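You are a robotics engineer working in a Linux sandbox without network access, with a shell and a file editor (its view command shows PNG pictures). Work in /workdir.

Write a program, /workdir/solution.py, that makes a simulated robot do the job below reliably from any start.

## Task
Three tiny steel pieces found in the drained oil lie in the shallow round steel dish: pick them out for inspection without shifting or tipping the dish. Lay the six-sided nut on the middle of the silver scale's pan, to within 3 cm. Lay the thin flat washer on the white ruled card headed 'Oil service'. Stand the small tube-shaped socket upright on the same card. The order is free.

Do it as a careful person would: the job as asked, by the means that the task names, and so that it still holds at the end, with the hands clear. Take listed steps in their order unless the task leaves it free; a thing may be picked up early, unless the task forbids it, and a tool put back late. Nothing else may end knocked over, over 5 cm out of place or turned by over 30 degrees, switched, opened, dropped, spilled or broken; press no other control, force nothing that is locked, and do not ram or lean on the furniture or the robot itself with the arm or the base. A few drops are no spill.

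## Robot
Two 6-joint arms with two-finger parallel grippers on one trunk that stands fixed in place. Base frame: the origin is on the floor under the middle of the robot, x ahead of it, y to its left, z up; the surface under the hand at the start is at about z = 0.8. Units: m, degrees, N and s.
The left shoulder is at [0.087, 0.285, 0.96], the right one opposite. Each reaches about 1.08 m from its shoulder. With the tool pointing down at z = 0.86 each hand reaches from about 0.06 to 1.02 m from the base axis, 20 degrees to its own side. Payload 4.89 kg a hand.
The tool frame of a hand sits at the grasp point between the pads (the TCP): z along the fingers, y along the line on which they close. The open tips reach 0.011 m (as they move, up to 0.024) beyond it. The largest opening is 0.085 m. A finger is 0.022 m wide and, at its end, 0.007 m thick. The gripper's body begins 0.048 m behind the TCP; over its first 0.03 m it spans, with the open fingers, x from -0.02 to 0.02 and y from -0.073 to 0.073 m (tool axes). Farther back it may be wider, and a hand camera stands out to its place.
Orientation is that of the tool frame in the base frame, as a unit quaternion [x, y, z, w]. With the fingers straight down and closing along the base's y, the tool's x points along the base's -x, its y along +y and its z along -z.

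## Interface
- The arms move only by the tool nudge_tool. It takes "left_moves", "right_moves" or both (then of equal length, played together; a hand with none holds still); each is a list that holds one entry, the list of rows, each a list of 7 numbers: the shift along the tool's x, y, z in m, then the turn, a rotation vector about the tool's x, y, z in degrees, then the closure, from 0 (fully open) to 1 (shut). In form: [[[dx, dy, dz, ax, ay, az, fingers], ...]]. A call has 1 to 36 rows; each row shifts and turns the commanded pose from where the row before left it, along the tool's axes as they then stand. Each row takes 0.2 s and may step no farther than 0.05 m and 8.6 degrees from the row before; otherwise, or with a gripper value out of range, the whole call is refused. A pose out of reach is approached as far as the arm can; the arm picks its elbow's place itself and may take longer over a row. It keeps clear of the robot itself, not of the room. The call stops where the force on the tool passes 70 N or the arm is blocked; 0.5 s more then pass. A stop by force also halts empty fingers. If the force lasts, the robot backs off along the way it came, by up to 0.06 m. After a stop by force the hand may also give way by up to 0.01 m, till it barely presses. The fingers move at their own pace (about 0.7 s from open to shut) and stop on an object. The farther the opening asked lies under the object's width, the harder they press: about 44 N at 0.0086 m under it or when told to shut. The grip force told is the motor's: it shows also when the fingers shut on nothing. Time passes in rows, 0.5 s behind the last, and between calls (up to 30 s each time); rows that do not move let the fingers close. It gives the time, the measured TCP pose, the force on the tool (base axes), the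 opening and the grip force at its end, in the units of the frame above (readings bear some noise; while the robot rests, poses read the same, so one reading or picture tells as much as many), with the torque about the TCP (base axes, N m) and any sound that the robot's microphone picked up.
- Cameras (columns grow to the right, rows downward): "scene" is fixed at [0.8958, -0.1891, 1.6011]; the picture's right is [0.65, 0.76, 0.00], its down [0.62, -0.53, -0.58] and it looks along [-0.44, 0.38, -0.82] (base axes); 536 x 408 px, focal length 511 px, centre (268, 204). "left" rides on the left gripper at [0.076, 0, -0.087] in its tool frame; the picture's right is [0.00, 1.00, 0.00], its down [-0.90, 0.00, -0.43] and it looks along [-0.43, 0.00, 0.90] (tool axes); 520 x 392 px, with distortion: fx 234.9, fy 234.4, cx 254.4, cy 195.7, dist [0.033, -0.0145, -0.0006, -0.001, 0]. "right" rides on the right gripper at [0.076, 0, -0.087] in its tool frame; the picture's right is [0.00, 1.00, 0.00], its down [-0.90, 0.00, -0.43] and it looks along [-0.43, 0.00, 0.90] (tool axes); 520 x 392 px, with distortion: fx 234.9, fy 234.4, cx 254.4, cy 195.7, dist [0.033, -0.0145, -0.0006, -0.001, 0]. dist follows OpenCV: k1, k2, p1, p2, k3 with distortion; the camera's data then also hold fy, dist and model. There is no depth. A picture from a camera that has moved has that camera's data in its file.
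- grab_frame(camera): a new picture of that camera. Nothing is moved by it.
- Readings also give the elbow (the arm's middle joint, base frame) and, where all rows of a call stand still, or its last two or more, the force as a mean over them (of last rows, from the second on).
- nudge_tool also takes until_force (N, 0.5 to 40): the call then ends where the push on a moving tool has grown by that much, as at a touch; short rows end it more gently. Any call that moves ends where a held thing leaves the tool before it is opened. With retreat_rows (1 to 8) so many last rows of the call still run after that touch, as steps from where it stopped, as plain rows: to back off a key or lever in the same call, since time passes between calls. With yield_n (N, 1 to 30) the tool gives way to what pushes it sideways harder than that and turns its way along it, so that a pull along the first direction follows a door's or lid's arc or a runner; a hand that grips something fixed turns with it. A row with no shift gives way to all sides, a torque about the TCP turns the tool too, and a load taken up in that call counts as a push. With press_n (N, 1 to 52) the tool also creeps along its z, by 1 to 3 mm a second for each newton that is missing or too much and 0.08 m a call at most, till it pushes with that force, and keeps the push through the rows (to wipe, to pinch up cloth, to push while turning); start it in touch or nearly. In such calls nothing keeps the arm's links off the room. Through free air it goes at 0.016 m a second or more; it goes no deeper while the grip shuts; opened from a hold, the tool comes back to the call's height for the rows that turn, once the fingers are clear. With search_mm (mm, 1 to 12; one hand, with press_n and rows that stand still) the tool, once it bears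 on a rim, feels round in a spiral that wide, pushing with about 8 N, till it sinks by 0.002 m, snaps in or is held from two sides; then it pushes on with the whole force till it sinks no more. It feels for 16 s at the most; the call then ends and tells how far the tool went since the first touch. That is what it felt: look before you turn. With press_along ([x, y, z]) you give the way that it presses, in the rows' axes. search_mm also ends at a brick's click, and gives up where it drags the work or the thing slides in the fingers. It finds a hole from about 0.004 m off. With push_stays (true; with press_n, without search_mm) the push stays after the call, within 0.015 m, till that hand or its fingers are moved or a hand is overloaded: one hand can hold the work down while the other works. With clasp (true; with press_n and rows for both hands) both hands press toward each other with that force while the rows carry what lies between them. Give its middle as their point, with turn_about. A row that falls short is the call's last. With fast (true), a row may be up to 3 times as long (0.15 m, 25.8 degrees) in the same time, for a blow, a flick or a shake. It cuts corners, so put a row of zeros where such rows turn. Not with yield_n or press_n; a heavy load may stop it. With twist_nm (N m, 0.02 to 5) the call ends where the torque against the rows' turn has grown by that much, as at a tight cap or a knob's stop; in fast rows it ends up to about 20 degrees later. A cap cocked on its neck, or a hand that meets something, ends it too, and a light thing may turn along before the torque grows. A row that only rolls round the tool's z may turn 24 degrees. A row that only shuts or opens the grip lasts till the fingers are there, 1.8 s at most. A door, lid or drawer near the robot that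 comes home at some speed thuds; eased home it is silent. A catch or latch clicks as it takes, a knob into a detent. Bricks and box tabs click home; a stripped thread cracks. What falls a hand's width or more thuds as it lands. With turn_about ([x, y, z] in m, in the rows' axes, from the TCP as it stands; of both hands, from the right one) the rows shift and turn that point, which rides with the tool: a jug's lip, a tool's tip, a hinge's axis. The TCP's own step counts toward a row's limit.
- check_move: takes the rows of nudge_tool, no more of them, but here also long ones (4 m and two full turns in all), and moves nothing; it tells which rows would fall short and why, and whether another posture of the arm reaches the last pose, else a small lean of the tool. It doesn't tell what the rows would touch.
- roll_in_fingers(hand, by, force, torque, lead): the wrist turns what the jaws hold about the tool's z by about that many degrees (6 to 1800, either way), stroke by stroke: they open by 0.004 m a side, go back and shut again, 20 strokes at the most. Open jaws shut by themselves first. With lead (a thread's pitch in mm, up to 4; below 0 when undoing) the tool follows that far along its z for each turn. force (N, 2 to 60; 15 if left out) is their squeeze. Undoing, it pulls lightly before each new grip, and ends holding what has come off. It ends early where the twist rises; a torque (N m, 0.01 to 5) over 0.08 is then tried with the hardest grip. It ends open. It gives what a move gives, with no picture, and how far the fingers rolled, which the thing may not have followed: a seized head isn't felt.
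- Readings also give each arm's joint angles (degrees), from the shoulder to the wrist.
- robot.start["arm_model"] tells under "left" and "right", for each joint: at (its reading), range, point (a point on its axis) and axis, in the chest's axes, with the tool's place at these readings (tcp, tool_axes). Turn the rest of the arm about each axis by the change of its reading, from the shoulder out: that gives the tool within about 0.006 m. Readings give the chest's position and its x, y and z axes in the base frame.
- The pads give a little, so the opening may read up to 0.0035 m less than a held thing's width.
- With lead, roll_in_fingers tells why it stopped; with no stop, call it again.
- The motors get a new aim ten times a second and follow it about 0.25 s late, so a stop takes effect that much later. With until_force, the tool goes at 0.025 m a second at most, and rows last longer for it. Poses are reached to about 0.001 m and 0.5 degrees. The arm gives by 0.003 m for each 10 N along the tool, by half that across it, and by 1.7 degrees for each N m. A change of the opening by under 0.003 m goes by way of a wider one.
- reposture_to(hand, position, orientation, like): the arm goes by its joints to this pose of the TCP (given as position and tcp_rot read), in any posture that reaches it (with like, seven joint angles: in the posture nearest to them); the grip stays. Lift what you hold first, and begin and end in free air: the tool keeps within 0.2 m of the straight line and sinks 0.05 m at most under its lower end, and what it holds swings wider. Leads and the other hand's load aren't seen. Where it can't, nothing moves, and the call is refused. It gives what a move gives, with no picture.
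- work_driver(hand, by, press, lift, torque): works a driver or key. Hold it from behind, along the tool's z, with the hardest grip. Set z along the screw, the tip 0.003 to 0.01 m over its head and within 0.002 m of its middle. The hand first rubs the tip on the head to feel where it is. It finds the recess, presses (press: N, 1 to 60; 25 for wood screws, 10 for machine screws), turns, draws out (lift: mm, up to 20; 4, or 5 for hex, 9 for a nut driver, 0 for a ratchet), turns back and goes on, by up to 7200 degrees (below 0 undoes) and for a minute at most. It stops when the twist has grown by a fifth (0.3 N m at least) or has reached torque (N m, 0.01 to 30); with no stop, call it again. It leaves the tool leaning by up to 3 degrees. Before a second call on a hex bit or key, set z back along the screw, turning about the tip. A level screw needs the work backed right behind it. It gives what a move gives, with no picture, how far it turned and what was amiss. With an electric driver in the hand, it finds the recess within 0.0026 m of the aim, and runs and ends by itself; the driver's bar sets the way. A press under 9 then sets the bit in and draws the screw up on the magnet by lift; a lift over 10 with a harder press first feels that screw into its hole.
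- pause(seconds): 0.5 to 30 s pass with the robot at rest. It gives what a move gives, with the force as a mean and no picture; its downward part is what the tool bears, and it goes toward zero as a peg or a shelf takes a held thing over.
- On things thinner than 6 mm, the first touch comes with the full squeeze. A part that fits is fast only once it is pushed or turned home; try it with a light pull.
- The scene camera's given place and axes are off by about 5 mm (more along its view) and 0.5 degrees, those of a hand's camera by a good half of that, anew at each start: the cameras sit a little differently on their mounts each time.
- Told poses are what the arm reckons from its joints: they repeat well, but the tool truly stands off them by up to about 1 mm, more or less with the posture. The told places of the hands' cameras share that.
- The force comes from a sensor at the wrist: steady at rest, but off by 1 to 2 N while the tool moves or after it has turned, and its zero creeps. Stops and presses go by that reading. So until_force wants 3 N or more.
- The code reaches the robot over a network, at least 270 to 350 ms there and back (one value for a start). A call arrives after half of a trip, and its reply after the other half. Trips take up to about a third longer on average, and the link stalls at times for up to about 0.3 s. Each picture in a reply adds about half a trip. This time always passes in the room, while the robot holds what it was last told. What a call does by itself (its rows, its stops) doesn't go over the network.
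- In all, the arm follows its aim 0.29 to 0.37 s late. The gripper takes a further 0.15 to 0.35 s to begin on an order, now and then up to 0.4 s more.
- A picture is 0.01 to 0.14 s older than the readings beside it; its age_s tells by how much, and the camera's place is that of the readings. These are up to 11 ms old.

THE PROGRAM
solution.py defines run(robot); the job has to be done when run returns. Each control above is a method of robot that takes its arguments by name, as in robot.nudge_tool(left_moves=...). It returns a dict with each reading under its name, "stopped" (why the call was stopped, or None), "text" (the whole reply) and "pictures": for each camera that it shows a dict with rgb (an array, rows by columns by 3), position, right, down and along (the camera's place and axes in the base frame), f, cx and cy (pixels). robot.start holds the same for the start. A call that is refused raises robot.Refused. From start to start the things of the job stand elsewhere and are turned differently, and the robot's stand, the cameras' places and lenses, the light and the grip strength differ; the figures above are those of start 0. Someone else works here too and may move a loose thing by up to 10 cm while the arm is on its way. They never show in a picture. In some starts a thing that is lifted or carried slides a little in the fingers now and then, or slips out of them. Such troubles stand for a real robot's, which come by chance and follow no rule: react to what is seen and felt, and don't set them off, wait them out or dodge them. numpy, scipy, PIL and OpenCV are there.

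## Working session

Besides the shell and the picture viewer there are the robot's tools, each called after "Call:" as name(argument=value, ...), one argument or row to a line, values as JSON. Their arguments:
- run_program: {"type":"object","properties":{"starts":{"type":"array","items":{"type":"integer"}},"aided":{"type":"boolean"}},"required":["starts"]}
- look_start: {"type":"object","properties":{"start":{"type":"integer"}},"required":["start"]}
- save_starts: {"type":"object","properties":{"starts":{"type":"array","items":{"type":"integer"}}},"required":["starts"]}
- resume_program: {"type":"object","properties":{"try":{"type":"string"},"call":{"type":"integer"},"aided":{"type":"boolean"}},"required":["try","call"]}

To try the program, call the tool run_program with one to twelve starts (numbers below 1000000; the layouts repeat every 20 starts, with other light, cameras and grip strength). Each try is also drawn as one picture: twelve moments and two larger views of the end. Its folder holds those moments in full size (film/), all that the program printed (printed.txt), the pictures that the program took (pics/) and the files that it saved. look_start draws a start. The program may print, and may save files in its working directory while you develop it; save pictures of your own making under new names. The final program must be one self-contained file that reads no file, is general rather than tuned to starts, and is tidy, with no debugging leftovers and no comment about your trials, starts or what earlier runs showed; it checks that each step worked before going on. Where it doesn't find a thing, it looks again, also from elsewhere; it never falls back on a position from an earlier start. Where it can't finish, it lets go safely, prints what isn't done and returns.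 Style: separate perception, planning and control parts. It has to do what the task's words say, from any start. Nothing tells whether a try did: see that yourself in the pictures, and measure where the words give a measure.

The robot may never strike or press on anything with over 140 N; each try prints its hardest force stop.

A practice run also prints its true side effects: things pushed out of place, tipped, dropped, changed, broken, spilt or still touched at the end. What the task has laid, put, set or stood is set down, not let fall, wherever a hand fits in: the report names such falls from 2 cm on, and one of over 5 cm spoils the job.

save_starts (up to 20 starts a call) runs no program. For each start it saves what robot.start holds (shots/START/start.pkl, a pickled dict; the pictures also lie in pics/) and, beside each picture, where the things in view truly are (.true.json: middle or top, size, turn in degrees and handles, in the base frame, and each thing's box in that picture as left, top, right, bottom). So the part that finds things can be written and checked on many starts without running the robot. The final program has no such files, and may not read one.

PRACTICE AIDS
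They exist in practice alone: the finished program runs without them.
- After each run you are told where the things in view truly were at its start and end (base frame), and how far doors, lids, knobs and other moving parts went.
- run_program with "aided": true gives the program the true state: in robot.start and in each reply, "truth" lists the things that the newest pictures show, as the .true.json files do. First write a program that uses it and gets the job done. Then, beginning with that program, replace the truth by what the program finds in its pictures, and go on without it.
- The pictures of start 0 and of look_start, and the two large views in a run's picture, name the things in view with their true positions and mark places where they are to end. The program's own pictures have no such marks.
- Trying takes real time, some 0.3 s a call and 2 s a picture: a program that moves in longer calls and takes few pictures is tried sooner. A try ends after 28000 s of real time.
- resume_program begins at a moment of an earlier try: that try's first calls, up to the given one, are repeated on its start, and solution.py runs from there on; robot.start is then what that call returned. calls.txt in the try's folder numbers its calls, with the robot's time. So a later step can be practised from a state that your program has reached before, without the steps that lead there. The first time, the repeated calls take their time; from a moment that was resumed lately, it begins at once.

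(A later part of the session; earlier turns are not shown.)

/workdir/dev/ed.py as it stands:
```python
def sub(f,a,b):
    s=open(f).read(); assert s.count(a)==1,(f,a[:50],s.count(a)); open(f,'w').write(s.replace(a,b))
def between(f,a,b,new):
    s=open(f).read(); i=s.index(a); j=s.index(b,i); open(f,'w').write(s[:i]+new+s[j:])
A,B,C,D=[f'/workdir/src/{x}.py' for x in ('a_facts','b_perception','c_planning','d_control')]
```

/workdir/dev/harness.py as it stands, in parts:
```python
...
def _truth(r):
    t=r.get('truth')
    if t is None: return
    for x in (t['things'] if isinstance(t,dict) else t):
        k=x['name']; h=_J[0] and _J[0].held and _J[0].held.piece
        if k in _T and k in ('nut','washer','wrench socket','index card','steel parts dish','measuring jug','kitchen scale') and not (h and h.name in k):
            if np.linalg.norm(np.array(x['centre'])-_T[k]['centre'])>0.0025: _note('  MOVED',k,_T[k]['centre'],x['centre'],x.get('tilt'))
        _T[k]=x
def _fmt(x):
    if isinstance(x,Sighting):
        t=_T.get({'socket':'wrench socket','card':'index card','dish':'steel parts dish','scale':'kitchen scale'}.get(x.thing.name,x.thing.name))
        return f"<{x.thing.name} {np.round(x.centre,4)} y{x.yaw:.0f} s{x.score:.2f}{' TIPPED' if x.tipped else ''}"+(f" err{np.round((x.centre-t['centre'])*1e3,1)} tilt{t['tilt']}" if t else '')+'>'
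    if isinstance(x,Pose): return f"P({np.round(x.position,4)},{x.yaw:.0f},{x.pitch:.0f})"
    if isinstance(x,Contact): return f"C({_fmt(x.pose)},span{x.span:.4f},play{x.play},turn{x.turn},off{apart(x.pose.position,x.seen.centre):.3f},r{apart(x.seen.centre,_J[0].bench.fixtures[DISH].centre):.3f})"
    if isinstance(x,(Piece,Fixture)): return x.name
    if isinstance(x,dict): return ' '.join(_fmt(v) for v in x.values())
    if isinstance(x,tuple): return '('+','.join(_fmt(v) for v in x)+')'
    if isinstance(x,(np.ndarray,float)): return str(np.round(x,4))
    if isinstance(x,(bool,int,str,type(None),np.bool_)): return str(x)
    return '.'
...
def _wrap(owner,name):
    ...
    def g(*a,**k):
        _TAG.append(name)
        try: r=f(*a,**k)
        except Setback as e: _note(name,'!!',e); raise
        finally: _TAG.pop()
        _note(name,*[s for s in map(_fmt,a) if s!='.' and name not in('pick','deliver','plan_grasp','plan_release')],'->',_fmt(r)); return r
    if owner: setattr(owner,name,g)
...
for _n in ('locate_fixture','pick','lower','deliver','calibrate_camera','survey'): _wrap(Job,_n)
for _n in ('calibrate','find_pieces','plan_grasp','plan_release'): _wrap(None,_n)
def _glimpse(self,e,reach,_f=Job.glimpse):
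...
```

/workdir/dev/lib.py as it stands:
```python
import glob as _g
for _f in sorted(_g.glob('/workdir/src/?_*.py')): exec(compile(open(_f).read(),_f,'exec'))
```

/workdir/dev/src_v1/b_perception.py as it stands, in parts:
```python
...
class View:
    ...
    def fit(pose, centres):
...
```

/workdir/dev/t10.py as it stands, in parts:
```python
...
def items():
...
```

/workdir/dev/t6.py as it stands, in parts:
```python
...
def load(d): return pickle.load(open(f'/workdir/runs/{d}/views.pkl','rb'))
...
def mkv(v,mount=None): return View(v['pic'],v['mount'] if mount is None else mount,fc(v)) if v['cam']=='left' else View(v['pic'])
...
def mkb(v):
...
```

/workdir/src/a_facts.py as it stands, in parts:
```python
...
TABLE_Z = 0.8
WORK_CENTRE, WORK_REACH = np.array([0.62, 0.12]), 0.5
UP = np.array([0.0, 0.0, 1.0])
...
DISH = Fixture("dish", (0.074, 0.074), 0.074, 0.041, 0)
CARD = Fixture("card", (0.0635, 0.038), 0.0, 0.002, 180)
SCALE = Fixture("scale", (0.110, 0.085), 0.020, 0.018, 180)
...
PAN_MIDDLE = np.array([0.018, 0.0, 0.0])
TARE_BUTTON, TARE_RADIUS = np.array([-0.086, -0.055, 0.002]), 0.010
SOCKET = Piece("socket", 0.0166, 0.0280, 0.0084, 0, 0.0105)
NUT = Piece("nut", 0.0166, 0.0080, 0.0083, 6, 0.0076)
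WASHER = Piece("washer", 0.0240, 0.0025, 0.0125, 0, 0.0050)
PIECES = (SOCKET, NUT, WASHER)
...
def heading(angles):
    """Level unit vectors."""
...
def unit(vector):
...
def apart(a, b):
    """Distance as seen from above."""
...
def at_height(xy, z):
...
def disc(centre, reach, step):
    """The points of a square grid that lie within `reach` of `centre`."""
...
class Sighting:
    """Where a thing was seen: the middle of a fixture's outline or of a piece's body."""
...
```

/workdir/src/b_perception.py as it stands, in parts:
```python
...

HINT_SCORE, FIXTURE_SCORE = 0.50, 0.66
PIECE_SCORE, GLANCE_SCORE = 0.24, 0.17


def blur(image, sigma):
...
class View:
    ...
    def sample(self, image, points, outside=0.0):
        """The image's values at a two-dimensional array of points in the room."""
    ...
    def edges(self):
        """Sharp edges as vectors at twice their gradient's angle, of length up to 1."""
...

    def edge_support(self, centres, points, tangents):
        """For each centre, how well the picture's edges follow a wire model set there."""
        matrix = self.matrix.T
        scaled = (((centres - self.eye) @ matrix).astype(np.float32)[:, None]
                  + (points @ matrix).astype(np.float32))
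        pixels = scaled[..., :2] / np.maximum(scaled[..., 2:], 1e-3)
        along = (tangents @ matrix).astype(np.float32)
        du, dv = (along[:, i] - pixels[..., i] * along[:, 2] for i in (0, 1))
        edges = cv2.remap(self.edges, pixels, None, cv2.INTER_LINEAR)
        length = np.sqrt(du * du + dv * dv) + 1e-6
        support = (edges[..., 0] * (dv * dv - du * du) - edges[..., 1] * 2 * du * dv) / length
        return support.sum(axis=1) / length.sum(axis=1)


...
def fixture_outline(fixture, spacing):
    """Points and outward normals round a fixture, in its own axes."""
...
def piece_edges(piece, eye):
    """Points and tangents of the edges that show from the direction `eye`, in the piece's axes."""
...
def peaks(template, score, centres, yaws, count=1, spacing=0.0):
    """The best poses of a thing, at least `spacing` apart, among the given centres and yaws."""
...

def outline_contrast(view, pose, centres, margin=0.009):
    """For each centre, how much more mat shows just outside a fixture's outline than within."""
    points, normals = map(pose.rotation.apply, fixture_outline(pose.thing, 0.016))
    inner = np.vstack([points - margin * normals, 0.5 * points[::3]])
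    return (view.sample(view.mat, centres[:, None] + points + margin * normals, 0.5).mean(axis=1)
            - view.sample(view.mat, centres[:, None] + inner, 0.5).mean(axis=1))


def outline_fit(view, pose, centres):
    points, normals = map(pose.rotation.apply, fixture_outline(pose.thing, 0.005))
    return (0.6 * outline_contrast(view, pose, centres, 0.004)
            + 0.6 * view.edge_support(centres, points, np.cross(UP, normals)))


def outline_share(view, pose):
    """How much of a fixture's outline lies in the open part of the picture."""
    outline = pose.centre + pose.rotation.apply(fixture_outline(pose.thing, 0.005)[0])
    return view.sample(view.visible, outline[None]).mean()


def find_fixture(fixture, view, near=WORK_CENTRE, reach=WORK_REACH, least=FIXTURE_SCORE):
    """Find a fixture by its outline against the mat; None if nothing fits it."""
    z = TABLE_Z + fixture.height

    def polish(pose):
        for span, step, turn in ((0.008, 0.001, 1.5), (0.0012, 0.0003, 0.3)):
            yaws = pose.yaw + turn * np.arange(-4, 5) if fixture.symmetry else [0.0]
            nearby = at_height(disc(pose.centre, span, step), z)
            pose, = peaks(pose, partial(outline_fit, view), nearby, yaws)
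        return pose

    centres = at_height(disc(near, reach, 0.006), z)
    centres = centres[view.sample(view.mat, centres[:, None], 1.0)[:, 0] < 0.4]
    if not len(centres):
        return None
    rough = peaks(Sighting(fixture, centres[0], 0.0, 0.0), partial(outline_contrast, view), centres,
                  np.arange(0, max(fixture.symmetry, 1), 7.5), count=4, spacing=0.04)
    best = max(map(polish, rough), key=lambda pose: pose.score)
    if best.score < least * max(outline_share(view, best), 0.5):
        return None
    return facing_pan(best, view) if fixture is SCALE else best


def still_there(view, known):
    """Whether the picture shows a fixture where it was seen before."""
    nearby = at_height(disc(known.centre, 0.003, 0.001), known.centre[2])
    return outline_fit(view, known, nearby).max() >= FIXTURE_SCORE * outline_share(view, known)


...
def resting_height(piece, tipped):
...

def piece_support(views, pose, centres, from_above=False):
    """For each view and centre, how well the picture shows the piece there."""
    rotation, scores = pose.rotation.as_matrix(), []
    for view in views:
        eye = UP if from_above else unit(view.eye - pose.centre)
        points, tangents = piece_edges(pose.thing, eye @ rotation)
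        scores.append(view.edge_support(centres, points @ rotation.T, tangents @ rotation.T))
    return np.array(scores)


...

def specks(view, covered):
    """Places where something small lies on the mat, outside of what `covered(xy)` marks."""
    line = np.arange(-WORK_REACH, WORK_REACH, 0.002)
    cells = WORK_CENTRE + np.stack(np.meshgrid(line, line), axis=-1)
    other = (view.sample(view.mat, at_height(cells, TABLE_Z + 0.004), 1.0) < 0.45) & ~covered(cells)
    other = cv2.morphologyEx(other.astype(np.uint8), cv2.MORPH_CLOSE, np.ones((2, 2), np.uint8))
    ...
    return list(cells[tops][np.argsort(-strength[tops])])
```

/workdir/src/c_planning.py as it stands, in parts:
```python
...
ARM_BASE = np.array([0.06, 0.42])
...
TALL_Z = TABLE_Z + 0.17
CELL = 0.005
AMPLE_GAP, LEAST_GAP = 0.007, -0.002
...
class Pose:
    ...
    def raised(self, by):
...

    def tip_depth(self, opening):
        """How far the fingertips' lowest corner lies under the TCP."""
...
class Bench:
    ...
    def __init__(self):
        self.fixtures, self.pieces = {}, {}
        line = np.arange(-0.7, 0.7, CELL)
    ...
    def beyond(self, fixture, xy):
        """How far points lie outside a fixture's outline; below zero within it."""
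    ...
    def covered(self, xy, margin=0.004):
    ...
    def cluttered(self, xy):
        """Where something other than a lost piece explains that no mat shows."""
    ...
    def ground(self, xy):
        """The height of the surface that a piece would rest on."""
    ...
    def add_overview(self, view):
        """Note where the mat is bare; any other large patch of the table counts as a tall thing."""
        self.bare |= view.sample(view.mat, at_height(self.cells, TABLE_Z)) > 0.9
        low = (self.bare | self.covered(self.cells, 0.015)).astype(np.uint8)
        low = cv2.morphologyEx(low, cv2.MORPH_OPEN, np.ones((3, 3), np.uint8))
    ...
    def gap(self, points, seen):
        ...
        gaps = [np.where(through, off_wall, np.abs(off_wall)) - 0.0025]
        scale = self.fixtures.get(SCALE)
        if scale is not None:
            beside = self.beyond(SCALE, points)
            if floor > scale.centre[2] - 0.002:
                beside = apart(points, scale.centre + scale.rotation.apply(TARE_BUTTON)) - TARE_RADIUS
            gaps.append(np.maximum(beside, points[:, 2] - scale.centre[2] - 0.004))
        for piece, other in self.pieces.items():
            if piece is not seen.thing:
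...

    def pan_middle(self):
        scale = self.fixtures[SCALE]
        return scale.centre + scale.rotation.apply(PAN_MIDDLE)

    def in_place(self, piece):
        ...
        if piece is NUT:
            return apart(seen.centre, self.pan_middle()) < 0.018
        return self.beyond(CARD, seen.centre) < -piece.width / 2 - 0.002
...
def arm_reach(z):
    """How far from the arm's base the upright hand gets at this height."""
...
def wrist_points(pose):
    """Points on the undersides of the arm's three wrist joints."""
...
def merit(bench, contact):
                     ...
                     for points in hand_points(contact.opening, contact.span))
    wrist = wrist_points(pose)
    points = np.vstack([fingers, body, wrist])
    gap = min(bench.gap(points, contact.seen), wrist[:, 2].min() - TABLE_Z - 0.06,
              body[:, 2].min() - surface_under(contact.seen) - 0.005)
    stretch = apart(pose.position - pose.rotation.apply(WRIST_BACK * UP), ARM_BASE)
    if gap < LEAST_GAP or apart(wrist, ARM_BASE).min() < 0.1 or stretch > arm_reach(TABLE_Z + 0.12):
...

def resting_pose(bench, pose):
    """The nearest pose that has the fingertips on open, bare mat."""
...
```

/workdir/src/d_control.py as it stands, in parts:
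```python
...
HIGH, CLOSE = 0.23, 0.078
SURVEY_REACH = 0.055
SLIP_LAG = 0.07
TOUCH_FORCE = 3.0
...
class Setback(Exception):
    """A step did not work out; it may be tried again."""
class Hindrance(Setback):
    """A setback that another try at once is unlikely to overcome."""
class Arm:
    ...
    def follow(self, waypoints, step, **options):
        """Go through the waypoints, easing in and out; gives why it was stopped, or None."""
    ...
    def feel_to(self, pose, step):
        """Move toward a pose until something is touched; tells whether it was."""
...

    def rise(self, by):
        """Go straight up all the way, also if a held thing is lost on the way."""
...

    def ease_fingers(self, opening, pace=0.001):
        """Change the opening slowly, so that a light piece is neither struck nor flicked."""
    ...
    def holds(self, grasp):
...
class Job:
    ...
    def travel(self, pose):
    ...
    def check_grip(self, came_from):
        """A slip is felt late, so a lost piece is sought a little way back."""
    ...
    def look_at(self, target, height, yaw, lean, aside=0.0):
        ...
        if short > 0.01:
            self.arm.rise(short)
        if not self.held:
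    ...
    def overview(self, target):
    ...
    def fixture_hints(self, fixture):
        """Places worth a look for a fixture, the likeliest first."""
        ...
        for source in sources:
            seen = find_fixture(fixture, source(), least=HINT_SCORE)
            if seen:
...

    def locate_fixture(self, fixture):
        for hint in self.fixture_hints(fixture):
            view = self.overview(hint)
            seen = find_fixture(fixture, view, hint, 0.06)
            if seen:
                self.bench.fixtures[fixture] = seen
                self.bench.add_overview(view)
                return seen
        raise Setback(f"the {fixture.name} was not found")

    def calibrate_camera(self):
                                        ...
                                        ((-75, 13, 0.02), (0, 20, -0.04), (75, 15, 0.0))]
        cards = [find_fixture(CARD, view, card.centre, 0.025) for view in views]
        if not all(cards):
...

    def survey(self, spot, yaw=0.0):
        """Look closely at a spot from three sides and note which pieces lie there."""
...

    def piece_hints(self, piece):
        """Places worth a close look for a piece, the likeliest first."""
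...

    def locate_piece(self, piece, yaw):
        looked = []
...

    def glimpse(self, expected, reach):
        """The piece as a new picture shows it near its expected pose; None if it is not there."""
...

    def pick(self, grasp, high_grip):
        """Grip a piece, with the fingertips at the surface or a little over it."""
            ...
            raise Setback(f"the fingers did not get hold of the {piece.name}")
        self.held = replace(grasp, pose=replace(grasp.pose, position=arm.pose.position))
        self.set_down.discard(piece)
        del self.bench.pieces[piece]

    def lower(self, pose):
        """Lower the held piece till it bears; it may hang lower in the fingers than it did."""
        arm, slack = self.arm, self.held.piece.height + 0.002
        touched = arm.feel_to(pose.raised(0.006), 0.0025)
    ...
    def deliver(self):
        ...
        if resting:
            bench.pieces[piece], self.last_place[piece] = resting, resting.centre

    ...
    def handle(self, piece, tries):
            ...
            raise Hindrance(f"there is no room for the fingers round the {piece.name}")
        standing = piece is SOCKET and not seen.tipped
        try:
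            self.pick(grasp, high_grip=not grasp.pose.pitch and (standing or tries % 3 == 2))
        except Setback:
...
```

```bash
cd /workdir/dev; python - <<'E'
from ed import *
# perception
sub(B,'''HINT_SCORE, FIXTURE_SCORE = 0.50, 0.66
PIECE_SCORE, GLANCE_SCORE = 0.24, 0.17
''','''FIXTURE_SCORE = {DISH: 0.48, CARD: 0.70, SCALE: 0.62}
UPRIGHT_SCORE = {SOCKET: 0.25, NUT: 0.22, WASHER: 0.32}
TIPPED_SCORE = {SOCKET: 0.205, NUT: 0.25}
GLANCE_SCORE = 0.17
''')
sub(B,'def outline_contrast(view, pose, centres, margin=0.009):','def outline_contrast(view, pose, centres, margin=0.009):')
sub(B,'''    return (0.6 * outline_contrast(view, pose, centres, 0.004)
            + 0.6 * view.edge_support''','''    return (0.3 * outline_contrast(view, pose, centres)
            + 0.9 * view.edge_support''')
between(B,'def outline_share(','def find_fixture(','')
sub(B,'reach=WORK_REACH, least=FIXTURE_SCORE):','reach=WORK_REACH, strictness=1.0):')
sub(B,'if best.score < least * max(outline_share(view, best), 0.5):','if best.score < strictness * FIXTURE_SCORE[fixture]:')
sub(B,'''    return outline_fit(view, known, nearby).max() >= FIXTURE_SCORE * outline_share(view, known)''','''    outline = known.centre + known.rotation.apply(fixture_outline(known.thing, 0.005)[0])
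    in_view = view.sample(view.visible, outline[None]).mean()
    return outline_fit(view, known, nearby).max() >= in_view * FIXTURE_SCORE[known.thing]''')
between(B,'    def edge_support(','        matrix = self.matrix.T','''    def edge_fits(self, centres, points, tangents):
        """For a wire model set at each centre: how well edges follow each bit, and its length."""
''')
sub(B,'''        length = np.sqrt(du * du + dv * dv) + 1e-6
        support = (edges[..., 0] * (dv * dv - du * du) - edges[..., 1] * 2 * du * dv) / length
        return support.sum(axis=1) / length.sum(axis=1)
''','''        squared = du * du + dv * dv + 1e-6
        return (edges[..., 0] * (dv * dv - du * du) - edges[..., 1] * 2 * du * dv) / squared, squared ** 0.5

    def edge_support(self, centres, points, tangents):
        fits, lengths = self.edge_fits(centres, points, tangents)
        return np.average(fits, axis=1, weights=lengths)
''')
between(B,'def piece_support(','def specks(','''def wire_model(view, pose, from_above=False):
    rotation = pose.rotation.as_matrix()
    eye = UP if from_above else unit(view.eye - pose.centre)
    return [part @ rotation.T for part in piece_edges(pose.thing, eye @ rotation)]


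def piece_support(views, pose, centres, from_above=False):
    """For each centre, how well the pictures show the piece there."""
    return np.mean([view.edge_support(centres, *wire_model(view, pose, from_above))
                    for view in views], axis=0)


def conviction(views, pose):
    """A score that also asks for edges all round the piece, which print and seams lack."""
    fits = np.concatenate([view.edge_fits(pose.centre[None], *wire_model(view, pose))[0][0]
                           for view in views])
    stretches = np.convolve(fits, np.ones(4) / 4, "valid")
    return float(pose.score + np.percentile(stretches, 35)) / 2


def refine_piece(views, pose, reach=0.002):
    """The best pose within `reach` of the given one."""
    turns = pose.tipped or pose.thing.flats
    for span, step, turn in ((reach, 0.0005, 8.5), (0.0006, 0.0002, 1.5)):
        yaws = pose.yaw + turn * np.arange(-3, 4) if turns else [0.0]
        nearby = at_height(disc(pose.centre, span, step), pose.centre[2])
        pose, = peaks(pose, partial(piece_support, views), nearby, yaws)
    return pose


def find_ends(views, pose):
    """Slide a lying socket along its length, either way round, till its ends and groove fit."""
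    centres = pose.centre + np.arange(-0.012, 0.012, 0.0003)[:, None] * heading(pose.yaw)
    best, = peaks(pose, partial(piece_support, views), centres, [pose.yaw, pose.yaw + 180])
    return refine_piece(views, best, 0.001)


def piece_candidates(views, piece, near, reach, ground):
    """Likely poses of a piece, upright or tipped, on the surface given by `ground(xy)`."""
    spots, found = disc(near, reach, 0.001), []
    for tipped in (False, True) if piece in TIPPED_SCORE else (False,):
        centres = at_height(spots, ground(spots) + resting_height(piece, tipped))
        yaws = np.arange(0, 180 if tipped else 60 if piece.flats else 1, 15.0)
        rough = peaks(Sighting(piece, centres[0], 0.0, 0.0, tipped),
                      partial(piece_support, views, from_above=True), centres, yaws,
                      count=6, spacing=0.005)
        found += [refine_piece(views, pose) for pose in rough]
    found = [find_ends(views, pose) if pose.tipped and piece is SOCKET else pose for pose in found]
    return [replace(pose, score=conviction(views, pose)) for pose in found]


def overlap(one, other):
    def spine(pose):
        half = max(pose.thing.height - pose.thing.width, 0) / 2
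        return pose.centre + np.linspace(-half, half, 5)[:, None] * pose.rotation.apply(UP)

    least = 0.35 * (one.thing.width + other.thing.width)
    return apart(spine(one)[:, None], spine(other)).min() < least


def best_arrangement(candidates, strictness):
    """At most one pose for each piece, such that together they explain the pictures best."""
    def evidence(pose):
        least = (TIPPED_SCORE if pose.tipped else UPRIGHT_SCORE)[pose.thing]
        return (pose.score - strictness * least) * (pose.thing.width + pose.thing.height)

    choices = [[None] + [pose for pose in candidates if pose.thing is piece and evidence(pose) > 0]
               for piece in PIECES]
    arrangements = [list(filter(None, choice)) for choice in product(*choices)]
    return max((poses for poses in arrangements
                if not any(overlap(*pair) for pair in combinations(poses, 2))),
               key=lambda poses: sum(map(evidence, poses)))


''')
s=open(B).read(); s=s[:s.index('def specks(')]+'''def specks(view, cluttered):
    """Places where something small lies alone on the mat, outside of `cluttered(xy)`."""
    line = np.arange(-WORK_REACH, WORK_REACH, 0.002)
    cells = WORK_CENTRE + np.stack(np.meshgrid(line, line), axis=-1)
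    other = blur(1 - view.sample(view.mat, at_height(cells, TABLE_Z + 0.004), 1.0), 2.5)
    around = np.sort([np.roll(other, shift, axis=(0, 1)) for shift in
                      np.rint(11 * heading(np.arange(0, 360, 22.5))[:, :2]).astype(int)], axis=0)
    strength = (other - around[-4]) * ~cluttered(cells)
    tops = (strength == cv2.dilate(strength, np.ones((25, 25), np.uint8))) & (strength > 0.25)
    return list(cells[tops][np.argsort(-strength[tops])])
'''; open(B,'w').write(s)

# planning
sub(C,'''    def tip_depth(self''','''    def withdrawn(self, height):
        """Drawn back along the fingers till it is `height` higher."""
        tool = self.rotation.apply(UP)
        return replace(self, position=self.position + tool * height / tool[2])

    def tip_depth(self''')
sub(C,"self.fixtures, self.pieces = {}, {}","self.fixtures, self.pieces, self.empty_grips = {}, {}, []")
sub(C,'TABLE_Z)) > 0.9','TABLE_Z)) > 0.7'); sub(C,'self.covered(self.cells, 0.015)','self.covered(self.cells, 0.03)')
sub(C,'''        scale = self.fixtures.get(SCALE)
        if scale is not None:
            beside = self.beyond(SCALE, points)
            if floor > scale.centre[2] - 0.002:
                beside = apart(points, scale.centre + scale.rotation.apply(TARE_BUTTON)) - TARE_RADIUS
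            gaps.append(np.maximum(beside, points[:, 2] - scale.centre[2] - 0.004))
''','''        beside = (self.beyond(SCALE, points) if floor < TABLE_Z + SCALE.height - 0.002
                  else apart(points, self.on_scale(TARE_BUTTON)) - TARE_RADIUS)
        gaps.append(np.maximum(beside, points[:, 2] - TABLE_Z - SCALE.height - 0.004))
        if seen.thing is WASHER and floor < TABLE_Z + CARD.height / 2:
            gaps.append(np.maximum(self.beyond(CARD, points), points[:, 2] - floor).clip(0))
''')
sub(C,'''    def pan_middle(self):
        scale = self.fixtures[SCALE]
        return scale.centre + scale.rotation.apply(PAN_MIDDLE)
''','''    def on_scale(self, offset):
        scale = self.fixtures[SCALE]
        return scale.centre + scale.rotation.apply(offset)

    def plausible(self, seen):
        """False for the tare button, for another piece, and where grips have met nothing."""
        misses = sum(old.thing is seen.thing and apart(old.centre, seen.centre) < 0.003
                     for old in self.empty_grips)
        return (misses < 2 and apart(seen.centre, self.on_scale(TARE_BUTTON)) > TARE_RADIUS
                and not any(overlap(seen, other) for other in self.pieces.values()))
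''')
for f in (C,D):
    s=open(f).read().replace('pan_middle()','on_scale(PAN_MIDDLE)'); open(f,'w').write(s)
sub(C,'''    wrist = wrist_points(pose)
''','''    wrist = np.vstack([wrist_points(pose), wrist_points(pose.withdrawn(APPROACH))])
''')
sub(C,'stretch = apart(pose.position - pose.rotation','stretch = apart(pose.withdrawn(APPROACH).position - pose.rotation')
sub(C,'CELL = 0.005','APPROACH = 0.036\nCELL = 0.005')
sub(C,'''def resting_pose(''','''def viewing_yaw(bench, spot):
    """The heading for a close look: toward the dish where its rim would hide the spot."""
    if not -0.01 < bench.beyond(DISH, spot) < 0.03:
        return 0.0
    x, y = bench.fixtures[DISH].centre[:2] - spot[:2]
    return float(np.clip(np.degrees(np.arctan2(y, x)), -75, 45))


def resting_pose(''')

# control
between(D,'    def rise(self','    def ease_fingers','''    def draw_back(self, height):
        """Back out along the fingers and on upward, also if a held thing is lost on the way."""
        out = self.pose.withdrawn(min(height, APPROACH))
        goal = out.raised(max(height - APPROACH, 0))
        if self.follow([out, goal], 0.01):
            self.follow([goal], 0.01)

''')
s=open(D).read().replace('arm.rise(','arm.draw_back('); open(D,'w').write(s)
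sub(D,'least=HINT_SCORE)','strictness=0.7)')
sub(D,'''    def locate_fixture(self, fixture):
        for hint in self.fixture_hints(fixture):
            view = self.overview(hint)
            seen = find_fixture(fixture, view, hint, 0.06)
            if seen:
                self.bench.fixtures[fixture] = seen
                self.bench.add_overview(view)
                return seen
''','''    def locate_fixture(self, fixture):
        for strictness in (1.0, LENIENT):
            for hint in self.fixture_hints(fixture):
                view = self.overview(hint)
                seen = find_fixture(fixture, view, hint, 0.06, strictness)
                if seen:
                    self.bench.fixtures[fixture] = seen
                    self.bench.add_overview(view)
                    return seen
''')
sub(D,'cards = [find_fixture(CARD, view, card.centre, 0.025) for','cards = [find_fixture(CARD, view, card.centre, 0.025, LENIENT) for')
sub(D,'SLIP_LAG = 0.07','LENIENT = 0.82\nSLIP_LAG = 0.07')
between(D,'    def survey(self','    def piece_hints','''    def survey(self, spot, turn=0.0, strictness=1.0):
        """Look closely at a spot from three sides and note which pieces lie there."""
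        bench, yaw = self.bench, viewing_yaw(self.bench, spot) + turn
        sides = (-55, 0, 55) if self.arm.pose.yaw < yaw else (55, 0, -55)
        views = [self.look_at(spot, CLOSE, yaw + side, 13 if side else 18) for side in sides]
        bench.pieces = {piece: seen for piece, seen in bench.pieces.items()
                        if apart(seen.centre, spot) > SURVEY_REACH}
        elsewhere = [*bench.pieces, self.held and self.held.piece]
        candidates = [pose for piece in PIECES if piece not in elsewhere for pose in
                      piece_candidates(views, piece, spot, SURVEY_REACH + 0.003, bench.ground)]
        for seen in best_arrangement(list(filter(bench.plausible, candidates)), strictness):
            self.note(seen)
        return views

    def note(self, seen):
        self.bench.pieces[seen.thing], self.last_place[seen.thing] = seen, seen.centre

''')
between(D,'    def locate_piece(self','    def glimpse','''    def search_at(self, piece, spot, *manner):
        """Survey a spot, and again if the dish has moved or the piece lies off to one side."""
        bench, dish = self.bench, self.bench.fixtures[DISH]
        views = self.survey(spot, *manner)
        if apart(spot, dish.centre) < 0.02:
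            if not any(still_there(view, dish) for view in views):
                self.survey(self.locate_fixture(DISH).centre, *manner)
        elif piece in bench.pieces and apart(spot, bench.pieces[piece].centre) > 0.025:
            self.survey(bench.pieces[piece].centre, *manner)
        return piece in bench.pieces

    def locate_piece(self, piece, turn):
        for strictness in (1.0, LENIENT):
            looked = []
            for hint in self.piece_hints(piece):
                in_reach = apart(hint, ARM_BASE) < arm_reach(TABLE_Z)
                if in_reach and all(apart(hint, spot) > 0.025 for spot in looked):
                    looked.append(hint)
                    if self.search_at(piece, hint, turn, strictness):
                        return self.bench.pieces[piece]
        self.bench.empty_grips.clear()
        raise Hindrance(f"the {piece.name} was not found")

''')
between(D,'    def pick(self','        self.held = replace(grasp','''    def reach_round(self, grasp):
        """Set the open fingers on the surface round a piece; tells how early they touched."""
        arm, name = self.arm, grasp.piece.name
        arm.asked = grasp.opening
        self.travel(grasp.pose.withdrawn(APPROACH))
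        for height in (APPROACH, 0.01):
            if arm.feel_to(grasp.pose.withdrawn(height), 0.003):
                raise Setback(f"the fingers met something over the {name}")
            if not self.glimpse(grasp.seen, 0.002):
                raise Setback(f"the {name} is no longer where it was seen")
        for _ in range(2):
            if not arm.feel_to(grasp.pose.withdrawn(-0.006), 0.0013):
                raise Setback(f"the fingers found no surface under the {name}")
            early = arm.pose.position[2] - grasp.pose.position[2]
            if early < 0.0012:
                break
        if early > min(resting_height(grasp.piece, grasp.seen.tipped) + 0.0008, 0.005):
            raise Setback(f"the fingers met something beside the {name}")
        return early

    def pick(self, grasp):
        """Grip a piece, with the fingertips on the surface only if it is thin, and lift it."""
        arm, piece = self.arm, grasp.piece
        early = self.reach_round(grasp)
        if piece is not WASHER:
            clearance = 0.004 if piece is SOCKET and not grasp.seen.tipped else 0.0015
            arm.draw_back(float(np.clip(clearance - early, 0.0007, clearance)))
        arm.ease_fingers(grasp.span - piece.squeeze)
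        if not arm.holds(grasp):
            self.bench.empty_grips.append(grasp.seen)
            arm.ease_fingers(grasp.opening, 0.003)
            raise Setback(f"the fingers did not get hold of the {piece.name}")
''')
sub(D,'''        del self.bench.pieces[piece]
''','''        del self.bench.pieces[piece]
        if grasp.pose.pitch:
            arm.draw_back(APPROACH)
            self.check_grip(grasp.pose)
''')
sub(D,'''            bench.pieces[piece], self.last_place[piece] = resting, resting.centre''','''            self.note(resting)''')
sub(D,'''        standing = piece is SOCKET and not seen.tipped
        try:
            self.pick(grasp, high_grip=not grasp.pose.pitch and (standing or tries % 3 == 2))''','''        try:
            self.pick(grasp)''')
H='harness.py'
sub(H,"'find_pieces'","'best_arrangement'")
sub(H,"    if isinstance(x,dict)","    if isinstance(x,list) and len(x)<4 and all(isinstance(v,Sighting) for v in x): return ' '.join(map(_fmt,x))\n    if isinstance(x,dict)")
sub(H,"name not in('pick',","name not in('best_arrangement','pick',")
E
cat > t9.py <<'E'
from t6 import *
import glob,os,collections
np.set_printoptions(precision=2,suppress=True)
S=collections.defaultdict(list)
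for d in sorted(glob.glob('../runs/00[69]*')):
  L=load(os.path.basename(d)); o=[]; b=mkb(L[-1]); 
  if 'card' not in L[-1]['fix']: continue
  for v in L:
    if v['cam']=='left' and v['p'][2]>1.02:
        w=mkv(v,L[-1]['mount']); b.add_overview(w)
        if v['tag']=='':
            sp=[s for s in specks(w,b.cluttered) if apart(s,v['p'])<0.2]; P={k:v['T'][k]['centre'] for k in ('nut','washer','wrench socket')}
            o.append(''.join(k[:2] for k in P if not b.covered(np.array(P[k]),0))+':'+''.join('T' if min(apart(s,p) for p in P.values())<0.025 else 'f' for s in sp))
    if v['tag']=='deliver' or (v['tag']=='survey' and apart(v['p'],v['fix']['dish'][0])<0.045 and v['t']<60):
        f=DISH if v['tag']=='survey' else SCALE if v['held']=='nut' else CARD; k=mkb(v).fixtures[f]; w=mkv(v)
        S[f.name].append([still_there(w,replace(k,centre=k.centre+sh)) for sh in ((0,0,0),(0.01,0,0),(0,0.01,0),(0.03,0,0),(0,0.03,0))])
  print(d[-11:],*o)
for k in S: print(k,len(S[k]),np.mean(S[k],0))
E
python t9.py; python t8.py
```

```text
006_start31
006_start32
006_start38 :ff :ff
006_start39
009_start21 nu:T wa:f
009_start22 wa:T wa:T :f
009_start25 :f
009_start27 :f wr:ff wawr:Tf wr:ff
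009_start28 nu:Tff :
dish 24 [1.   0.38 0.58 0.   0.  ]
card 11 [0.91 0.   0.   0.   0.  ]
scale 10 [1.  0.7 0.  0.  0. ]
socket 0 0.020:12 0.035:12 0.045:12 0.053:12 0.074:0 0.085:12 0.100:12 0.120:12 0.6
socket 1 0.020:912 0.035:712 0.045:212 0.053:12 0.074:11 0.085:211 0.100:412 0.120:1012 0.07
nut 0 0.020:12 0.035:12 0.045:12 0.053:12 0.074:0 0.085:12 0.100:12 0.120:12 0.47
nut 1 0.020:1112 0.035:712 0.045:512 0.053:104 0.074:0 0.085:109 0.100:812 0.120:612 0.07
washer 0 0.020:12 0.035:12 0.045:12 0.050:12 0.077:4 0.085:12 0.100:12 0.120:12 0.69
```

```bash
cd /workdir && ls && ls dev && wc -l src/*.py && cat dev/build.sh
```

```text
dev
pics
runs
shots
solution.py
src
start0
base.py
build.sh
collect1.py
crop.py
ed.py
ends.py
exp1.py
fx.pkl
harness.py
lib.py
m.png
m_scene0.png
m_scene1.png
m_scene2.png
m_scene3.png
mont.py
ortho.py
pc.pkl
slip.py
src_v1
t1.py
t10.py
t11.py
t12.py
t13.py
t2.py
t3.py
t4.py
t5.py
t6.py
t7.py
t8.py
t9.py
tr.py
  118 src/a_facts.py
  338 src/b_perception.py
  392 src/c_planning.py
  447 src/d_control.py
 1295 total
cd /workdir; cat src/?_*.py > solution.py; for h in "$@"; do cat dev/$h.py >> solution.py; done; python -c "import solution"; rm -rf __pycache__
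```

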